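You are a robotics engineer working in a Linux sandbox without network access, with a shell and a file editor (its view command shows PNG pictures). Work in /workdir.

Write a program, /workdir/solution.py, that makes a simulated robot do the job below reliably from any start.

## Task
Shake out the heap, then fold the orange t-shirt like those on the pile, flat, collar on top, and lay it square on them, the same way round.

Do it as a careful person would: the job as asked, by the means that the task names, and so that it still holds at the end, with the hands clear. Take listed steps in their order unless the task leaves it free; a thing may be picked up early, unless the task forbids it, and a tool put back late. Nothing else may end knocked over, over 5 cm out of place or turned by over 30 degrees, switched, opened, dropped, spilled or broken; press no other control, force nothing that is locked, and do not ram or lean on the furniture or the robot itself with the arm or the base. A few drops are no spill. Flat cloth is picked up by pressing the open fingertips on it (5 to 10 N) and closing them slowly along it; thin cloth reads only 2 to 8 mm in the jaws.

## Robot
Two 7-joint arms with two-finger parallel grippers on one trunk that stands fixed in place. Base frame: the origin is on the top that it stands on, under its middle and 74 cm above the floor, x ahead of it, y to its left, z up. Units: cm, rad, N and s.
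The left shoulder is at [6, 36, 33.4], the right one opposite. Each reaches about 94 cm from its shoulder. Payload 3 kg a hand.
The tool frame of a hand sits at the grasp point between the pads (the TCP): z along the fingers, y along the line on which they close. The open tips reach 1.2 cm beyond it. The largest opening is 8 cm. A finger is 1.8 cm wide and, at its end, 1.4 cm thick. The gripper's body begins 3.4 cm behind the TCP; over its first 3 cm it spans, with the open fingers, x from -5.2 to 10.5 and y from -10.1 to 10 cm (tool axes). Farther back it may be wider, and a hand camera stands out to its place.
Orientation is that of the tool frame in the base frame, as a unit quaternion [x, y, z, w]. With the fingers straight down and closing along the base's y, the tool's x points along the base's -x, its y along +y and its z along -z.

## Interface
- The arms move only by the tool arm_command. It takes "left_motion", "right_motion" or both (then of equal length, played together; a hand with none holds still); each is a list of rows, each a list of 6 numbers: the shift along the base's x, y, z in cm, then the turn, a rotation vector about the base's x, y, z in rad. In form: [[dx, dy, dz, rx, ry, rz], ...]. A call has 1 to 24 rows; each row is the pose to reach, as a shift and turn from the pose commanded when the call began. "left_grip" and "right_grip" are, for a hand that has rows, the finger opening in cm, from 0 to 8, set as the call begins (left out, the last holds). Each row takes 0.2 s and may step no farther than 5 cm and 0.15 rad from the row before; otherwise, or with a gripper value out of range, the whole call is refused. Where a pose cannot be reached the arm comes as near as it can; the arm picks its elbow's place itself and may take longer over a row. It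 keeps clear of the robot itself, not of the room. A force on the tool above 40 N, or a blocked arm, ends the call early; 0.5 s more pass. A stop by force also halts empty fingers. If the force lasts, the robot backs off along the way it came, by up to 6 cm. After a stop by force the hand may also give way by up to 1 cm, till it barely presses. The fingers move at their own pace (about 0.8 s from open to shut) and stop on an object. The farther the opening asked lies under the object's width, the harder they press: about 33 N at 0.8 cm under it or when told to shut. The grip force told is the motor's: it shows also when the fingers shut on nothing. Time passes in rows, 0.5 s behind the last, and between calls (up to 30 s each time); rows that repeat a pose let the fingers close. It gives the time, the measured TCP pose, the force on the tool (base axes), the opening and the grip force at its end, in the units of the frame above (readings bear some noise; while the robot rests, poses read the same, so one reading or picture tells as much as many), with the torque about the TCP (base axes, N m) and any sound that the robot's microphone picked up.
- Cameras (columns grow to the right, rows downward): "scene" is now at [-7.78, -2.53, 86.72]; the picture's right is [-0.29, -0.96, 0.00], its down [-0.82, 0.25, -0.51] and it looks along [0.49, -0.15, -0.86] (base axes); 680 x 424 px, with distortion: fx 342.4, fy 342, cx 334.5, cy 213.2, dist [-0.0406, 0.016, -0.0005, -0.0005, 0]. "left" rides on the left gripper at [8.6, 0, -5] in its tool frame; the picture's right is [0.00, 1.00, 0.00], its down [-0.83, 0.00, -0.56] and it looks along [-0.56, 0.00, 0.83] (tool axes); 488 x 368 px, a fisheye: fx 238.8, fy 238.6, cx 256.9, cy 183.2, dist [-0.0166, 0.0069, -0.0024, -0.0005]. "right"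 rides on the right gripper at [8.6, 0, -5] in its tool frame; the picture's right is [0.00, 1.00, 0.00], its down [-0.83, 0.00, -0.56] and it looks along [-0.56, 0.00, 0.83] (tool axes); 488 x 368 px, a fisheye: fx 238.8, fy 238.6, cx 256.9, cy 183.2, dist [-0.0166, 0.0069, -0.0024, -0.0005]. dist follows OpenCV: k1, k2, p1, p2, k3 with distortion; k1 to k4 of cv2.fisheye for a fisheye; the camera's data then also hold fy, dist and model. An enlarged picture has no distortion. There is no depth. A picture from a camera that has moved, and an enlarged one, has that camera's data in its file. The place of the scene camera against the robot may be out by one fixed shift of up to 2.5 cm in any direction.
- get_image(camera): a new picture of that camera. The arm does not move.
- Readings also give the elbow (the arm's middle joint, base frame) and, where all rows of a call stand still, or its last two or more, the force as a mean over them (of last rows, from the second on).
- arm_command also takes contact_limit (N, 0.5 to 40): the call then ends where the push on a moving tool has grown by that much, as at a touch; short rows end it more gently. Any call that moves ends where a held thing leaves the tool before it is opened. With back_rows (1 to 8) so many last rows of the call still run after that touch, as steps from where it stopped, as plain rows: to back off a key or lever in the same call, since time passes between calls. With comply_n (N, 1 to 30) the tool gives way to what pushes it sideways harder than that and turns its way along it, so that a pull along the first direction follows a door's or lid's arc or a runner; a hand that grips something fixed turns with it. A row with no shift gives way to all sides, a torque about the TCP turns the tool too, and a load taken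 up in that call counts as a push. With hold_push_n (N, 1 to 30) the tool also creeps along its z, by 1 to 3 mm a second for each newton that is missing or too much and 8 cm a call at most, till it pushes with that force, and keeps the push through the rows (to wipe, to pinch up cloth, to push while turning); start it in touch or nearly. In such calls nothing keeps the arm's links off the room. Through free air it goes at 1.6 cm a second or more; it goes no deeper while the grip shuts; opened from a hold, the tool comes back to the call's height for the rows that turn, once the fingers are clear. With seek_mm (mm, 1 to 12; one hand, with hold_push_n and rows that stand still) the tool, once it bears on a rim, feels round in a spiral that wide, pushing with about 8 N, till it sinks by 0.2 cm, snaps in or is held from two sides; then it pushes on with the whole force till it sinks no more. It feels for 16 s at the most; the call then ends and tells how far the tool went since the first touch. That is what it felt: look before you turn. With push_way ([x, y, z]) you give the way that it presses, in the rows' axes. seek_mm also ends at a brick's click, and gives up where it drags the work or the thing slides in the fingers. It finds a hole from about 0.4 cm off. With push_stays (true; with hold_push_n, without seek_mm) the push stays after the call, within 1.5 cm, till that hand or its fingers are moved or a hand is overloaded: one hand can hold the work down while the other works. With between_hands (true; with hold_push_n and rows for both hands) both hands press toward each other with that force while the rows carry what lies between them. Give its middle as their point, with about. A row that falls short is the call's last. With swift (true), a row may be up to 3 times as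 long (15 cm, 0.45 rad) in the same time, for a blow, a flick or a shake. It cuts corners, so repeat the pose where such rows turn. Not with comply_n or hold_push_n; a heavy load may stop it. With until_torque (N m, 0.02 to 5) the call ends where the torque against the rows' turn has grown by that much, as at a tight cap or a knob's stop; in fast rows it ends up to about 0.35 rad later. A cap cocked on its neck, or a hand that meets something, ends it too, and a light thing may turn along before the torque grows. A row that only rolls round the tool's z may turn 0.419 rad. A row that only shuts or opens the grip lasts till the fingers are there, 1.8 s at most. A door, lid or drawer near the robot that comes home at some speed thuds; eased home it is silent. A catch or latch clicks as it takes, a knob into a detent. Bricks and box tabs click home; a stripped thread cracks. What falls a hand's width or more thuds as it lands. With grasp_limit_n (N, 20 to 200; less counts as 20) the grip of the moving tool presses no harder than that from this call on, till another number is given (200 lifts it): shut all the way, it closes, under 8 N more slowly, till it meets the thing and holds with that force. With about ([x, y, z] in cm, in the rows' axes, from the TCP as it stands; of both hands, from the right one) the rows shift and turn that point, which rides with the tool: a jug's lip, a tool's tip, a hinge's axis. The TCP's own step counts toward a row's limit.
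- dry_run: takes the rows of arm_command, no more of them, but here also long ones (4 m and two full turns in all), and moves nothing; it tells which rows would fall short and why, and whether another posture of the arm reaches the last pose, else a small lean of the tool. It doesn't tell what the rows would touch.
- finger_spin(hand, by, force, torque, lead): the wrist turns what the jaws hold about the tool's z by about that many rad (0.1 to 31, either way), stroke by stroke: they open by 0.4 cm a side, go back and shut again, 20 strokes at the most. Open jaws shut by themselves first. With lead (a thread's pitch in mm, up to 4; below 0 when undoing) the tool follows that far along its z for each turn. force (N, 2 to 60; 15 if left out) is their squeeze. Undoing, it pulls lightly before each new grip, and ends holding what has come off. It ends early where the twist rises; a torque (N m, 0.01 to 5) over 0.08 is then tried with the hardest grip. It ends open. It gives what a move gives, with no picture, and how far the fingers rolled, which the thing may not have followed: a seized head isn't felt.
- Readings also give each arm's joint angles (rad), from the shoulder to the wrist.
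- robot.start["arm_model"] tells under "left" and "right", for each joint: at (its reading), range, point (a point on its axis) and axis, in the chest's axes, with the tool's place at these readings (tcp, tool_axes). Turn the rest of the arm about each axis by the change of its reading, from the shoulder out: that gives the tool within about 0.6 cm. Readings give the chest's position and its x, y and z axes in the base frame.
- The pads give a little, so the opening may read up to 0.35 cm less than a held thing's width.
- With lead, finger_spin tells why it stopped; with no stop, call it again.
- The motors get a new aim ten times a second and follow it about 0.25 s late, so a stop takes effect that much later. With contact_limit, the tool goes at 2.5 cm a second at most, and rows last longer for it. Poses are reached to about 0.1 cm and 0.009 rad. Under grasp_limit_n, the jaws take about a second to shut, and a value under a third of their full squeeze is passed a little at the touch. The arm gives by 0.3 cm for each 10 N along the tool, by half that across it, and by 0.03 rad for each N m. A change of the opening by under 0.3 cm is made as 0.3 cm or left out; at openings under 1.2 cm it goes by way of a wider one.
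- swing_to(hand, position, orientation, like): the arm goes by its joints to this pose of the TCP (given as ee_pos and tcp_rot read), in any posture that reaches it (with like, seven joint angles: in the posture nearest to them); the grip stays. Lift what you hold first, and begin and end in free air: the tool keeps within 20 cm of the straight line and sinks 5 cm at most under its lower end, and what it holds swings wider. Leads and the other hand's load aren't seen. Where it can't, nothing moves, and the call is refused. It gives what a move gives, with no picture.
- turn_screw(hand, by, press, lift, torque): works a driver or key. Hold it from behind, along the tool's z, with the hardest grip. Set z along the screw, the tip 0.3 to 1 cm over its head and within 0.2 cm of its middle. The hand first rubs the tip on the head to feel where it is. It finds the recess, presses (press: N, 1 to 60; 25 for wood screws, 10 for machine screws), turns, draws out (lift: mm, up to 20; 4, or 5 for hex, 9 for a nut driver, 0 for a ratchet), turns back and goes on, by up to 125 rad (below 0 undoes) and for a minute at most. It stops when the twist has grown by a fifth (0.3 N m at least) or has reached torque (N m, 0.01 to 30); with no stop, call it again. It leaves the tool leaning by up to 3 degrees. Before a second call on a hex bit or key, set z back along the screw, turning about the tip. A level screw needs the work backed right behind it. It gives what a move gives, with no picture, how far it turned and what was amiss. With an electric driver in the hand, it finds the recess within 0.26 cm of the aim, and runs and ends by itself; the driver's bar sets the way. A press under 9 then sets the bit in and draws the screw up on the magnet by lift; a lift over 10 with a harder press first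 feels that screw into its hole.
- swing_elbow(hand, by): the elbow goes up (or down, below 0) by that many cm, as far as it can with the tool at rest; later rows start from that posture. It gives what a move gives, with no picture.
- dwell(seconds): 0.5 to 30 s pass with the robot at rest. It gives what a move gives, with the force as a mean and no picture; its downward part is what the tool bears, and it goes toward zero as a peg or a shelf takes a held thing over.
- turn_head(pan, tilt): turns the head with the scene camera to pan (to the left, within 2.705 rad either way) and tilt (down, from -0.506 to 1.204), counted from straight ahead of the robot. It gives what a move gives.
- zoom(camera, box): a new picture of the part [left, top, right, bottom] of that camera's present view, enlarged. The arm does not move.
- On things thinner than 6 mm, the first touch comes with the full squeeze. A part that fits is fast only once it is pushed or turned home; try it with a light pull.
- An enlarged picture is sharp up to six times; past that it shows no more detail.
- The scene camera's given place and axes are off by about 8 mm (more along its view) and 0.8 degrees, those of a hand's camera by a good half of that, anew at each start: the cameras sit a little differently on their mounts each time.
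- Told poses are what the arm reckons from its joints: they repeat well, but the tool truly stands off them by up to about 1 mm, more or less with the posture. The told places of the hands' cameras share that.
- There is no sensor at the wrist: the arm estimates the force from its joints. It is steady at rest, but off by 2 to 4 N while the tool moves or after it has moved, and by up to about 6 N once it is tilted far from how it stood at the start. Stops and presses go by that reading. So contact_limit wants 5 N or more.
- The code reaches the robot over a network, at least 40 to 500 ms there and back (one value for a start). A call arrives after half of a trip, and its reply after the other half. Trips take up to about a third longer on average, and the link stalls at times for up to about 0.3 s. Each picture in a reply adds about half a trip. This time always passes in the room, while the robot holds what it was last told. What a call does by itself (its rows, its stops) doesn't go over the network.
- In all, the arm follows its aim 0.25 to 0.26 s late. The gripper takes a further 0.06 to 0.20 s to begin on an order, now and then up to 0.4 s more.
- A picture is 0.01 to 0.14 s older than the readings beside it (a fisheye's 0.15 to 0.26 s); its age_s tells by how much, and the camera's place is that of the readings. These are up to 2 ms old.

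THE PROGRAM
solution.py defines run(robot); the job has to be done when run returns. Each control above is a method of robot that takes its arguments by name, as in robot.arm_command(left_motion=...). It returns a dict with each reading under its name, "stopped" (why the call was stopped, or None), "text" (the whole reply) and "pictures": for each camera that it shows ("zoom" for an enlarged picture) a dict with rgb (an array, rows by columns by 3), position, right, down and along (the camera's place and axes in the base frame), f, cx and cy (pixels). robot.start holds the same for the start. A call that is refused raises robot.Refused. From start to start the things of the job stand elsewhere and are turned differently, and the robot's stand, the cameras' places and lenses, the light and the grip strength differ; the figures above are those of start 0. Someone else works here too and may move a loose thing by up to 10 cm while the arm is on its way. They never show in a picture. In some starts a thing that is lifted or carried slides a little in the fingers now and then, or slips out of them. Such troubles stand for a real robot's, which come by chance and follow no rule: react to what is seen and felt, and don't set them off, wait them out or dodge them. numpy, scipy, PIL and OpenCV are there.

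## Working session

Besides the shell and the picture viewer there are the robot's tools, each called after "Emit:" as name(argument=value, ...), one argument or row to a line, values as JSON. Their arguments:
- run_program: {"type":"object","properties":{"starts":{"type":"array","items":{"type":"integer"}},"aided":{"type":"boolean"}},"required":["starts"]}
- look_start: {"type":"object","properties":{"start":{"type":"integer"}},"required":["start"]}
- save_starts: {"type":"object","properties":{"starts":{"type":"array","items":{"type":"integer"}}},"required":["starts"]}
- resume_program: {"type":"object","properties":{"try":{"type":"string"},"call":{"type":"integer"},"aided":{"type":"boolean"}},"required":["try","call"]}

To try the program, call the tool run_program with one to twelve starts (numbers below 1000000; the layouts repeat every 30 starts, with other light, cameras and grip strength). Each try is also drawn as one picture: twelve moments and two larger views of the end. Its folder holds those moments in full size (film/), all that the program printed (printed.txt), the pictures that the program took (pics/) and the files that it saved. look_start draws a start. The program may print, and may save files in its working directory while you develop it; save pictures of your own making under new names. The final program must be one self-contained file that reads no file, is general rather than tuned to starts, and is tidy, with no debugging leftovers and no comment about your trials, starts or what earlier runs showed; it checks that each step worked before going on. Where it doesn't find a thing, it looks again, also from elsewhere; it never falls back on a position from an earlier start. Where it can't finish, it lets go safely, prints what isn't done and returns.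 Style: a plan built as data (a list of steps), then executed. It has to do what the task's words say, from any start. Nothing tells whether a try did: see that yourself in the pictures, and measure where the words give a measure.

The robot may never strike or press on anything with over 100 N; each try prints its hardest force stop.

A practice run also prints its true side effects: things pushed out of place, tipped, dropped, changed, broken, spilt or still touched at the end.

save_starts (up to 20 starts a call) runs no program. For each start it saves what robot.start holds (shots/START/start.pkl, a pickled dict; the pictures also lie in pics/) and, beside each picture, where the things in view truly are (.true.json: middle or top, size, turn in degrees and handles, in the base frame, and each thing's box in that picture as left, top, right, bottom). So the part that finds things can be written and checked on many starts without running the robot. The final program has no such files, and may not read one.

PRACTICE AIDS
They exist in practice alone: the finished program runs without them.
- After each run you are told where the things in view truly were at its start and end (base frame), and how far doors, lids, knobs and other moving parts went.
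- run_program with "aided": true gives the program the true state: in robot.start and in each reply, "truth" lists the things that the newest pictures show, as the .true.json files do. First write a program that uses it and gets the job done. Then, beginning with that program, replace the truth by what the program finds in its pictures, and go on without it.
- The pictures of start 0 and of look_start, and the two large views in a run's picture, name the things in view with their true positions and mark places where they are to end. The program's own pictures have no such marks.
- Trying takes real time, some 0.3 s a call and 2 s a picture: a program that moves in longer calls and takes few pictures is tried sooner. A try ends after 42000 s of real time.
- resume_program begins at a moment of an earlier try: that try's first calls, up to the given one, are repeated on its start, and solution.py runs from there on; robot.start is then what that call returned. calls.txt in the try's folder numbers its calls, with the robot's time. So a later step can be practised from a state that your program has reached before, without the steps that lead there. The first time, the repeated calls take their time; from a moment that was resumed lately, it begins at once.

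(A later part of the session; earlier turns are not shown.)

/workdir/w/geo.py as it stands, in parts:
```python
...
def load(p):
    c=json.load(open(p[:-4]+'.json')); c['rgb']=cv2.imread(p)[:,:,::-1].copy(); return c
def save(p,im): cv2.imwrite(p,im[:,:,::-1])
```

```bash
cd /workdir; ls runs; for r in runs/00[5-9]*; do echo $r; cat $r/printed.txt; done
```

```text
002_start1
004_start0
005_start0
005_start1
005_start2
005_start6
runs/005_start0
wall 1798557862.7924542
{'name': 'orange t-shirt', 'centre': [39.4, -17.6, 2.7], 'corners': [[48.1, -13.2, 4.4], [34.8, -4.7, 0.3], [31.2, -26.0, 0.8], [48.1, -26.2, 0.7]], 'top_z': 7.7, 'own_corners': [[38.8, -16.8, 0.1], [39.7, -22.6, 0.1], [40.3, -26.6, 0.2], [38.2, -8.5, 0.1]], 'lies_open': 0.24, 'neck': [34.6, -27.2, 0.3]}
t=3.8 L [41.96, 32.03, 45.04] 8.0 [3.2, 5.7, -7.3] R [39.38, -17.53, 15.98] 4.0 [0.8, 1.3, 0.6] None [] 9.0s
t=6.3 L [41.95, 32.0, 45.01] 8.0 [3.6, 4.5, -6.7] R [39.42, -17.65, 5.48] 4.0 [1.1, 0.9, 1.1] None [] 14.5s
t=11.9 L [41.95, 32.01, 45.02] 8.0 [3.7, 4.5, -6.7] R [39.4, -17.66, 5.5] 0.0 [1.1, 1.1, 1.1] None [] 183.5s
t=15.2 L [41.97, 32.02, 45.01] 8.0 [3.5, 4.5, -6.6] R [42.02, -10.06, 61.94] 0.0 [0.2, -0.2, 0.1] None [] 40.2s
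[{'name': 'orange t-shirt', 'centre': [39.3, -17.6, 2.4], 'corners': [[47.9, -13.2, 4.5], [34.7, -4.7, 0.2], [31.6, -26.7, 1.4], [48.1, -26.2, 0.7]], 'top_z': 7.1, 'own_corners': [[38.8, -16.8, 0.1], [39.8, -22.6, 0.1], [40.3, -26.6, 0.2], [38.2, -8.5, 0.2]], 'lies_open': 0.25, 'neck': [34.5, -27.3, 0.3]}, {'name': 'folded orange t-shirt', 'centre': [34.1, 33.7, 3.9], 'size': [18.9, 22.9, 2.1], 'yaw': 83.0, 'tilt': 0, 'foot_top_z': [2.9, 5.0]}, {'name': 'folded orange t-shirt', 'centre': [33.1, 34.1, 1.8], 'size': [18.9, 22.9, 2.1], 'yaw': 80.0, 'tilt': 0, 'foot_top_z': [0.6, 3.0]}]
t=18.1 L [41.97, 32.03, 45.01] 8.0 [4.3, 4.8, -6.8] R [41.96, -10.05, 62.06] 0.0 [0.9, 0.5, 0.0] None [] 6.9s
[{'name': 'orange t-shirt', 'centre': [39.3, -17.6, 2.4], 'corners': [[47.9, -13.2, 4.5], [34.7, -4.7, 0.2], [31.6, -26.7, 1.4], [48.1, -26.2, 0.7]], 'top_z': 7.1, 'own_corners': [[38.8, -16.8, 0.1], [39.8, -22.6, 0.1], [40.3, -26.6, 0.2], [38.2, -8.5, 0.2]], 'lies_open': 0.25, 'neck': [34.5, -27.3, 0.3]}, {'name': 'folded orange t-shirt', 'centre': [34.1, 33.7, 3.9], 'size': [18.9, 22.9, 2.1], 'yaw': 83.0, 'tilt': 0, 'foot_top_z': [2.9, 5.0]}, {'name': 'folded orange t-shirt', 'centre': [33.1, 34.1, 1.8], 'size': [18.9, 22.9, 2.1], 'yaw': 80.0, 'tilt': 0, 'foot_top_z': [0.6, 3.0]}]
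wall 1798558129.8138363
runs/005_start1
wall 1798557865.0856442
{'name': 'orange t-shirt', 'centre': [40.8, -19.8, 2.8], 'corners': [[49.2, -28.3, 1.3], [43.2, -8.9, 1.1], [29.5, -14.1, 0.7], [39.6, -29.7, 3.8]], 'top_z': 7.3, 'own_corners': [[46.9, -22.1, 0.2], [44.7, -13.1, 0.2], [41.9, -10.2, 0.1], [44.5, -28.3, 0.1]], 'lies_open': 0.2, 'neck': [31.0, -16.9, 0.2]}
t=3.8 L [41.97, 31.96, 44.98] 8.0 [-2.5, -2.1, 0.0] R [40.82, -19.76, 16.04] 4.0 [1.8, -1.5, 1.9] None [] 11.1s
t=6.8 L [41.99, 31.99, 44.99] 8.0 [-1.9, -2.3, -0.4] R [40.83, -19.8, 5.08] 4.0 [-0.5, -0.1, 1.8] None [] 19.8s
t=12.5 L [41.99, 31.99, 44.99] 8.0 [-1.7, -2.8, -0.5] R [40.78, -19.84, 5.12] 0.4 [-0.5, -0.2, 1.5] None [] 199.3s
t=15.9 L [41.99, 32.0, 44.99] 8.0 [-2.3, -2.5, -0.2] R [41.92, -10.04, 61.98] 0.4 [0.9, -1.0, 0.1] None [] 78.2s
[{'name': 'orange t-shirt', 'centre': [42.4, -10.8, 42.9], 'corners': [[53.7, -12.2, 27.5], [45.6, -3.9, 56.8], [34.9, -9.6, 49.4], [40.1, -18.0, 29.5]], 'top_z': 62.0, 'own_corners': [[47.0, -6.5, 42.7], [41.5, -4.7, 51.0], [35.3, -14.0, 30.6], [52.3, -12.3, 26.7]], 'lies_open': 0.13, 'neck': [41.9, -15.3, 28.1]}, {'name': 'folded orange t-shirt', 'centre': [39.0, 30.2, 3.9], 'size': [18.9, 22.9, 2.1], 'yaw': 90.0, 'tilt': 0, 'foot_top_z': [2.9, 5.0]}, {'name': 'folded orange t-shirt', 'centre': [38.0, 29.9, 1.8], 'size': [18.9, 22.9, 2.1], 'yaw': 88.0, 'tilt': 0, 'foot_top_z': [0.6, 3.0]}, {'name': 'shirt board', 'centre': [38.5, 29.7, 0.4], 'size': [25.0, 29.0, 0.8], 'yaw': 89.0, 'tilt': 0, 'foot_top_z': [0.0, 0.8]}]
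t=19.2 L [41.99, 32.0, 44.99] 8.0 [-1.7, -1.7, -1.3] R [42.02, -10.05, 62.04] 0.4 [0.6, -1.3, -0.4] None [] 57.4s
[{'name': 'orange t-shirt', 'centre': [42.5, -10.6, 42.8], 'corners': [[52.9, -13.7, 27.0], [45.9, -4.1, 56.7], [36.8, -6.3, 30.9], [36.2, -15.8, 31.7]], 'top_z': 62.0, 'own_corners': [[47.6, -7.1, 42.5], [42.4, -4.5, 51.0], [36.8, -14.3, 30.2], [51.5, -13.3, 26.2]], 'lies_open': 0.12, 'neck': [42.3, -13.6, 27.7]}, {'name': 'folded orange t-shirt', 'centre': [39.0, 30.2, 3.9], 'size': [18.9, 22.9, 2.1], 'yaw': 90.0, 'tilt': 0, 'foot_top_z': [2.9, 5.0]}, {'name': 'folded orange t-shirt', 'centre': [38.0, 29.9, 1.8], 'size': [18.9, 22.9, 2.1], 'yaw': 88.0, 'tilt': 0, 'foot_top_z': [0.6, 3.0]}, {'name': 'shirt board', 'centre': [38.5, 29.7, 0.4], 'size': [25.0, 29.0, 0.8], 'yaw': 89.0, 'tilt': 0, 'foot_top_z': [0.0, 0.8]}]
wall 1798558260.4116924
runs/005_start2
wall 1798557864.4093199
{'name': 'orange t-shirt', 'centre': [40.7, -18.8, 2.8], 'corners': [[52.5, -16.5, 1.3], [33.0, -10.7, 1.1], [29.8, -24.9, 0.7], [48.3, -25.3, 3.8]], 'top_z': 7.3, 'own_corners': [[46.1, -15.0, 0.2], [37.4, -11.8, 0.2], [33.5, -12.5, 0.1], [49.9, -20.4, 0.1]], 'lies_open': 0.2, 'neck': [32.9, -25.3, 0.2]}
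t=3.8 L [42.0, 32.04, 44.96] 8.0 [0.1, 0.4, 1.4] R [40.73, -18.73, 16.02] 4.0 [-0.4, -1.7, 0.2] None [] 11.7s
t=6.5 L [42.05, 32.01, 44.95] 8.0 [-0.3, 0.6, 0.9] R [40.66, -18.87, 5.12] 4.0 [-0.3, -0.2, 1.9] None [] 22.0s
t=8.7 L [42.04, 32.0, 44.95] 8.0 [-0.2, 0.6, 1.0] R [40.66, -18.87, 5.13] 0.45 [-0.3, 0.1, 1.1] None [] 83.9s
t=11.8 L [42.04, 32.0, 44.94] 8.0 [-0.2, 1.4, 0.3] R [41.96, -9.94, 61.96] 0.45 [-0.4, 1.0, -0.9] None [] 100.4s
[{'name': 'orange t-shirt', 'centre': [42.8, -9.1, 42.9], 'corners': [[50.3, -8.4, 27.1], [42.2, 0.4, 34.2], [34.9, -10.7, 57.2], [39.3, -17.6, 29.0]], 'top_z': 62.3, 'own_corners': [[38.6, -5.2, 42.0], [36.1, -11.4, 51.6], [38.7, -9.0, 31.8], [44.6, -1.5, 25.4]], 'lies_open': 0.12, 'neck': [40.3, -16.2, 28.5]}, {'name': 'folded orange t-shirt', 'centre': [29.3, 36.4, 3.9], 'size': [18.9, 22.9, 2.1], 'yaw': 105.0, 'tilt': 0, 'foot_top_z': [2.9, 5.0]}]
t=14.6 L [42.01, 31.99, 44.97] 8.0 [0.6, 2.5, 0.3] R [41.95, -10.01, 62.02] 0.45 [-1.3, -0.8, -0.7] None [] 63.1s
[{'name': 'orange t-shirt', 'centre': [43.0, -9.9, 42.8], 'corners': [[49.9, -13.3, 27.2], [43.0, -1.0, 33.7], [34.8, -10.7, 57.5], [37.7, -17.7, 29.1]], 'top_z': 62.4, 'own_corners': [[39.0, -6.3, 41.7], [36.0, -11.9, 51.8], [39.7, -8.3, 31.6], [44.8, -3.5, 24.6]], 'lies_open': 0.12, 'neck': [39.2, -16.6, 28.5]}, {'name': 'folded orange t-shirt', 'centre': [29.3, 36.4, 3.9], 'size': [18.9, 22.9, 2.1], 'yaw': 105.0, 'tilt': 0, 'foot_top_z': [2.9, 5.0]}]
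wall 1798558163.5962787
runs/005_start6
wall 1798557863.6573482
{'name': 'orange t-shirt', 'centre': [41.5, -19.4, 2.7], 'corners': [[55.1, -18.1, 0.3], [35.4, -9.3, 0.8], [31.0, -25.7, 0.7], [42.8, -29.1, 3.7]], 'top_z': 7.7, 'own_corners': [[42.5, -19.0, 0.1], [36.6, -18.4, 0.1], [32.6, -17.9, 0.2], [50.6, -20.4, 0.1]], 'lies_open': 0.24, 'neck': [33.4, -12.3, 0.3]}
t=4.6 L [42.06, 31.98, 45.02] 8.0 [2.1, 1.3, 2.1] R [41.51, -19.42, 15.95] 4.0 [-0.6, -1.2, 0.5] None [] 11.6s
t=7.8 L [42.06, 31.91, 45.01] 8.0 [1.5, 1.1, 2.5] R [41.54, -19.43, 5.51] 4.0 [-0.2, -0.9, 1.1] None [] 19.8s
t=9.9 L [42.06, 31.91, 45.01] 8.0 [1.4, 1.0, 2.5] R [41.52, -19.42, 5.55] 0.5 [-0.1, -0.7, 1.1] None [] 83.6s
t=13.3 L [42.06, 31.91, 45.01] 8.0 [1.6, -0.4, 2.3] R [41.95, -10.02, 62.01] 0.5 [-1.7, -0.3, -0.8] None [] 97.2s
[{'name': 'orange t-shirt', 'centre': [43.3, -10.2, 51.2], 'corners': [[51.8, -13.1, 48.1], [46.1, -2.0, 47.0], [33.4, -8.2, 48.7], [39.7, -19.8, 39.9]], 'top_z': 62.4, 'own_corners': [[48.3, -11.8, 37.1], [44.4, -9.8, 36.1], [39.4, -13.2, 49.3], [49.7, -6.3, 42.1]], 'lies_open': 0.16, 'neck': [34.0, -7.4, 48.6]}, {'name': 'folded orange t-shirt', 'centre': [30.9, 28.3, 3.9], 'size': [18.9, 22.9, 2.1], 'yaw': 109.0, 'tilt': 0, 'foot_top_z': [2.9, 5.0]}, {'name': 'folded orange t-shirt', 'centre': [30.0, 27.4, 1.8], 'size': [18.9, 22.9, 2.1], 'yaw': 107.0, 'tilt': 0, 'foot_top_z': [0.6, 3.0]}]
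t=16.9 L [42.06, 31.91, 45.01] 8.0 [2.2, -0.3, 1.7] R [41.98, -10.01, 62.05] 0.5 [-0.8, -0.6, -0.1] None [] 65.3s
[{'name': 'orange t-shirt', 'centre': [43.3, -9.9, 50.8], 'corners': [[51.8, -8.7, 43.8], [44.7, -1.2, 46.9], [34.2, -8.7, 48.2], [42.7, -18.1, 38.8]], 'top_z': 62.4, 'own_corners': [[45.9, -11.8, 35.8], [43.4, -7.8, 35.2], [39.9, -13.3, 49.0], [49.4, -5.9, 41.5]], 'lies_open': 0.15, 'neck': [34.7, -7.9, 48.1]}, {'name': 'folded orange t-shirt', 'centre': [30.9, 28.3, 3.9], 'size': [18.9, 22.9, 2.1], 'yaw': 109.0, 'tilt': 0, 'foot_top_z': [2.9, 5.0]}, {'name': 'folded orange t-shirt', 'centre': [30.0, 27.4, 1.8], 'size': [18.9, 22.9, 2.1], 'yaw': 107.0, 'tilt': 0, 'foot_top_z': [0.6, 3.0]}]
wall 1798558179.745952
```

```bash
cd /workdir; ls runs/005_start1/pics; cat > w/sheet.py <<'E'
import sys,cv2,numpy as np
out,cols,h=sys.argv[1],int(sys.argv[2]),int(sys.argv[3])
ims=[]
for p in sys.argv[4:]:
    im=cv2.imread(p)
    if im is None: continue
    im=cv2.resize(im,(int(im.shape[1]*h/im.shape[0]),h),interpolation=cv2.INTER_AREA)
    q=p.split('/'); lab=[a for a in q if 'start' in a]
    cv2.putText(im,(lab[0].replace('_start','s') if lab else '')+' '+q[-1][:-4],(3,14),0,.45,(0,0,0),3)
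    cv2.putText(im,(lab[0].replace('_start','s') if lab else '')+' '+q[-1][:-4],(3,14),0,.45,(0,255,255),1)
    ims.append(im)
rows=[np.hstack(ims[i:i+cols]) for i in range(0,len(ims),cols)]
W=max(r.shape[1] for r in rows)
cv2.imwrite(out,np.vstack([np.pad(r,((0,0),(0,W-r.shape[1]),(0,0))) for r in rows]))
E
python3 w/sheet.py w/m.png 3 368 $(for s in 1 2 6; do ls runs/005_start$s/pics/*_right.png | tail -1;  ls runs/005_start$s/pics/*_scene.png | tail -1; ls runs/005_start$s/pics/*_left.png | tail -1; done)
```

```text
000_left.json
000_left.png
000_right.json
000_right.png
000_scene.json
000_scene.png
002_right.json
002_right.png
009_scene.json
009_scene.png
010_left.json
010_left.png
012_scene.json
012_scene.png
013_left.json
013_left.png
```

View /workdir/w/m.png

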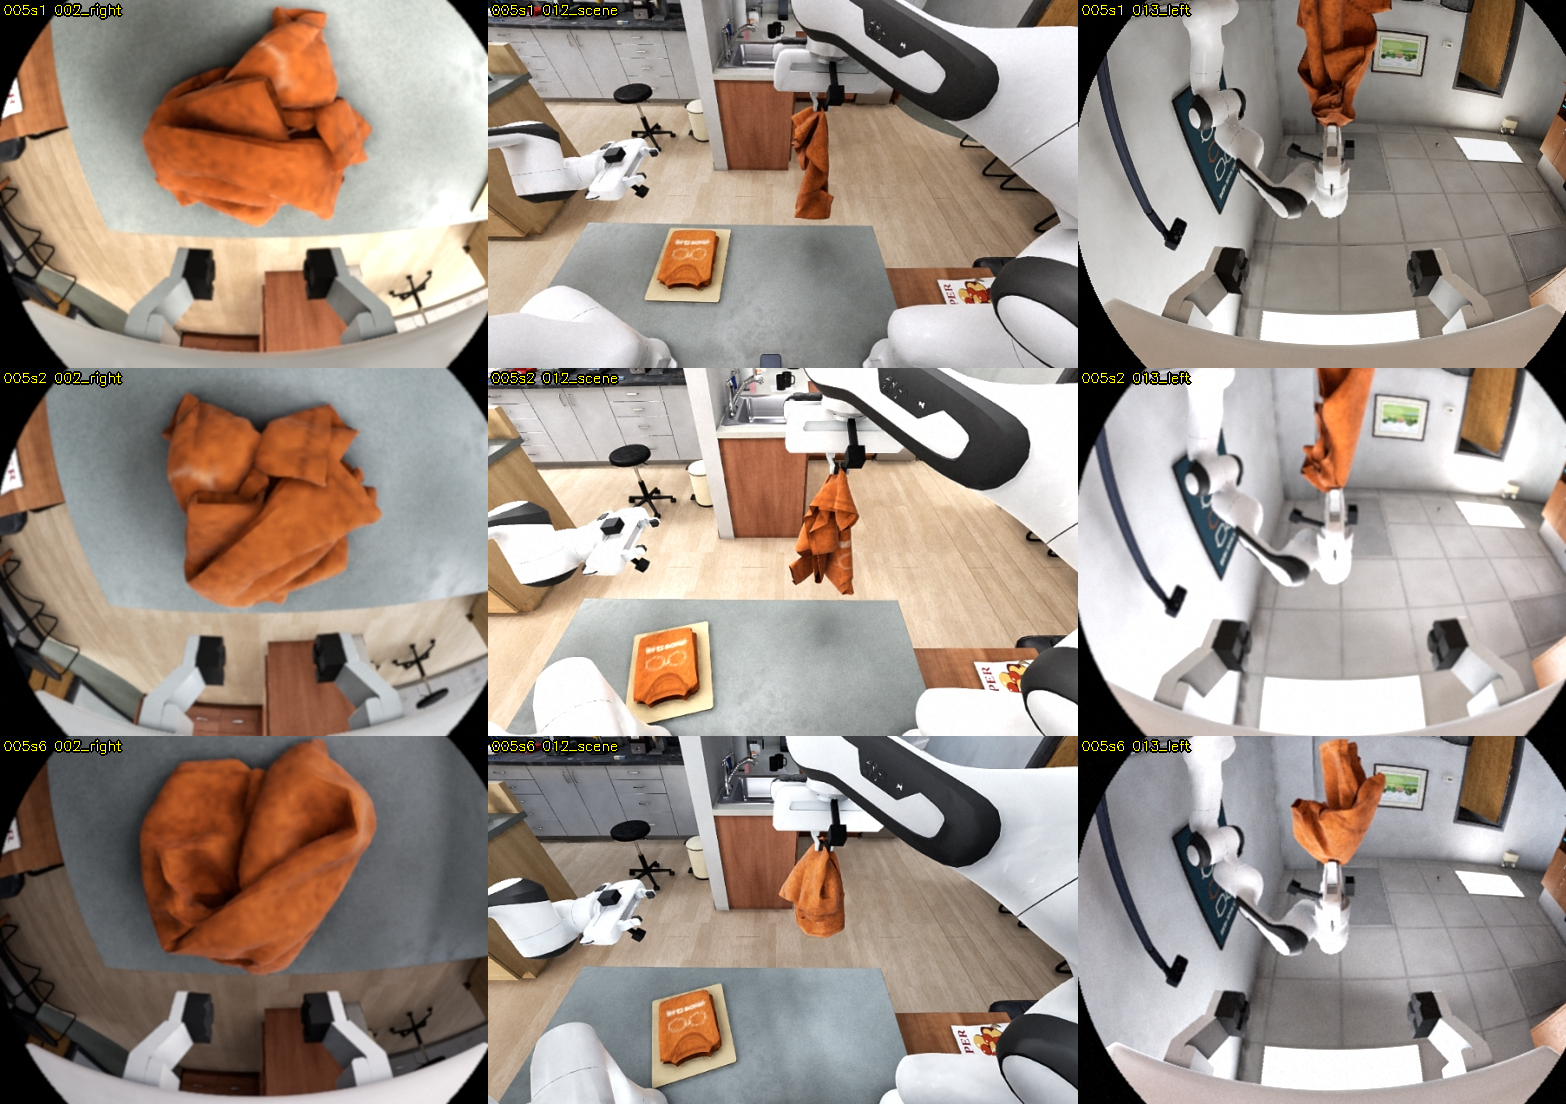

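```bash
cd /workdir/w; cat > kin.py <<'E'
import numpy as np,pickle
from scipy.spatial.transform import Rotation as Rot
from scipy.optimize import least_squares
M=pickle.load(open('/workdir/shots/0/start.pkl','rb'))['arm_model']
DOWN=Rot.from_quat([0,1,0,0])
def rod(a,t):
    K=np.array([[0,-a[2],a[1]],[a[2],0,-a[0]],[-a[1],a[0],0]]);return np.eye(3)+np.sin(t)*K+(1-np.cos(t))*K@K
def fk(h,q,full=False):
    m=M[h];R=np.eye(3);t=np.array([0,0,33.4]);pts=[];axs=[]
    for i in range(7):
        a=np.array(m['axis'][i]);a/=np.linalg.norm(a);p=np.array(m['point'][i])
        pts.append(R@p+t);axs.append(R@a)
        r=rod(a,q[i]-m['at'][i]); t=t+R@(p-r@p); R=R@r
    P=R@np.array(m['tcp'])+t; Q=R@np.array(m['tool_axes']).T
    return (P,Q,np.array(pts),np.array(axs)) if full else (P,Q)
def ik(h,p,R,q0=None,it=80):
    m=M[h];lo,hi=np.array(m['range']).T
    q=np.array(m['at'] if q0 is None else q0,float);Rm=R.as_matrix()
    for _ in range(it):
        P,Q,pts,axs=fk(h,q,True)
        e=np.r_[p-P,20*Rot.from_matrix(Rm@Q.T).as_rotvec()]
        if np.linalg.norm(e)<.02:break
        J=np.vstack([np.cross(axs,P-pts).T,20*axs.T])
        for _ in range(2):
            dq=J.T@np.linalg.solve(J@J.T+4*np.eye(6),e)
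            bad=((q<=lo+.03)&(dq<0))|((q>=hi-.03)&(dq>0)); J[:,bad]=0
        dq*=min(1,.3/np.abs(dq).max()); q=np.clip(q+dq,lo+.03,hi-.03)
    return q,np.linalg.norm(e)
def pose(yaw,tilt=0):
    # yaw: direction the camera looks toward (deg); tilt: fingers lean that way
    return Rot.from_euler('z',yaw,degrees=True)*Rot.from_euler('y',-tilt,degrees=True)*DOWN
if __name__=='__main__':
    for z in(1,20,45,62):
      for tilt in(-30,-15,0,20,45,70):
        ok=[]
        q=None
        for r in list(range(50,8,-2)):
            q,e=ik('right',np.array([6+r,-36,z]),pose(0,tilt),q)
            if e<.2: ok.append(r)
        q=None
        for r in list(range(50,100,2)):
            q,e=ik('right',np.array([6+r,-36,z]),pose(0,tilt),q)
            if e<.2: ok.append(r)
        print(z,tilt,min(ok),max(ok))
    for h,p in(('left',[40,5,10]),('right',[40,-30,10]),('right',[40,0,10]),('left',[40,-25,10])):
        q=None;o=[]
        for s in(1,-1):
            q=None
            for yaw in range(0,s*300,s*15):
                q,e=ik(h,np.array(p),pose(yaw),q)
                if e>.2 or abs(q[2])>.6:break
            o.append(yaw-s*15)
        print(h,p,o)
E
python3 kin.py
```

```text
1 -30 12 68
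1 -15 10 74
1 0 22 80
1 20 40 84
1 45 68 88
1 70 10 86
20 -30 14 68
20 -15 20 74
20 0 26 80
20 20 34 86
20 45 30 92
20 70 84 92
45 -30 10 60
45 -15 10 66
45 0 10 72
45 20 14 80
45 45 26 90
45 70 24 92
62 -30 48 48
62 -15 10 54
62 0 10 60
62 20 10 70
62 45 10 82
62 70 10 88
left [40, 5, 10] [75, -180]
right [40, -30, 10] [210, -105]
right [40, 0, 10] [15, -75]
left [40, -25, 10] [60, -135]
```

```bash
cd /workdir/w; cat > t3.py <<'E'
from geo import *
ims=[]
for i in [0,2,5,6,7,13,17,19,22,26,28,29]:
    d=pickle.load(open(f'../shots/{i}/start.pkl','rb'))
    for cam in('left','right'):
        im=d['pictures'][cam]['rgb']
        f=cv2.GaussianBlur(im.astype(np.float32),(0,0),1)+3
        s=(f[...,0]-f[...,2])/f[...,0]; g=(f[...,0]-f[...,1])/f[...,0]
        o=im.copy()//2
        o[(s>.35)&(g>.15)]=(0,0,200); o[(s>.5)&(g>.25)]=(0,200,0); o[(s>.65)&(g>.35)]=(255,255,0)
        ims+= [cv2.resize(im,None,fx=.5,fy=.5),cv2.resize(o,None,fx=.5,fy=.5)]
save('m.png',np.vstack([np.hstack(ims[r*8:r*8+8]) for r in range(6)]))
E
python3 t3.py
```

```text
(no output)
```

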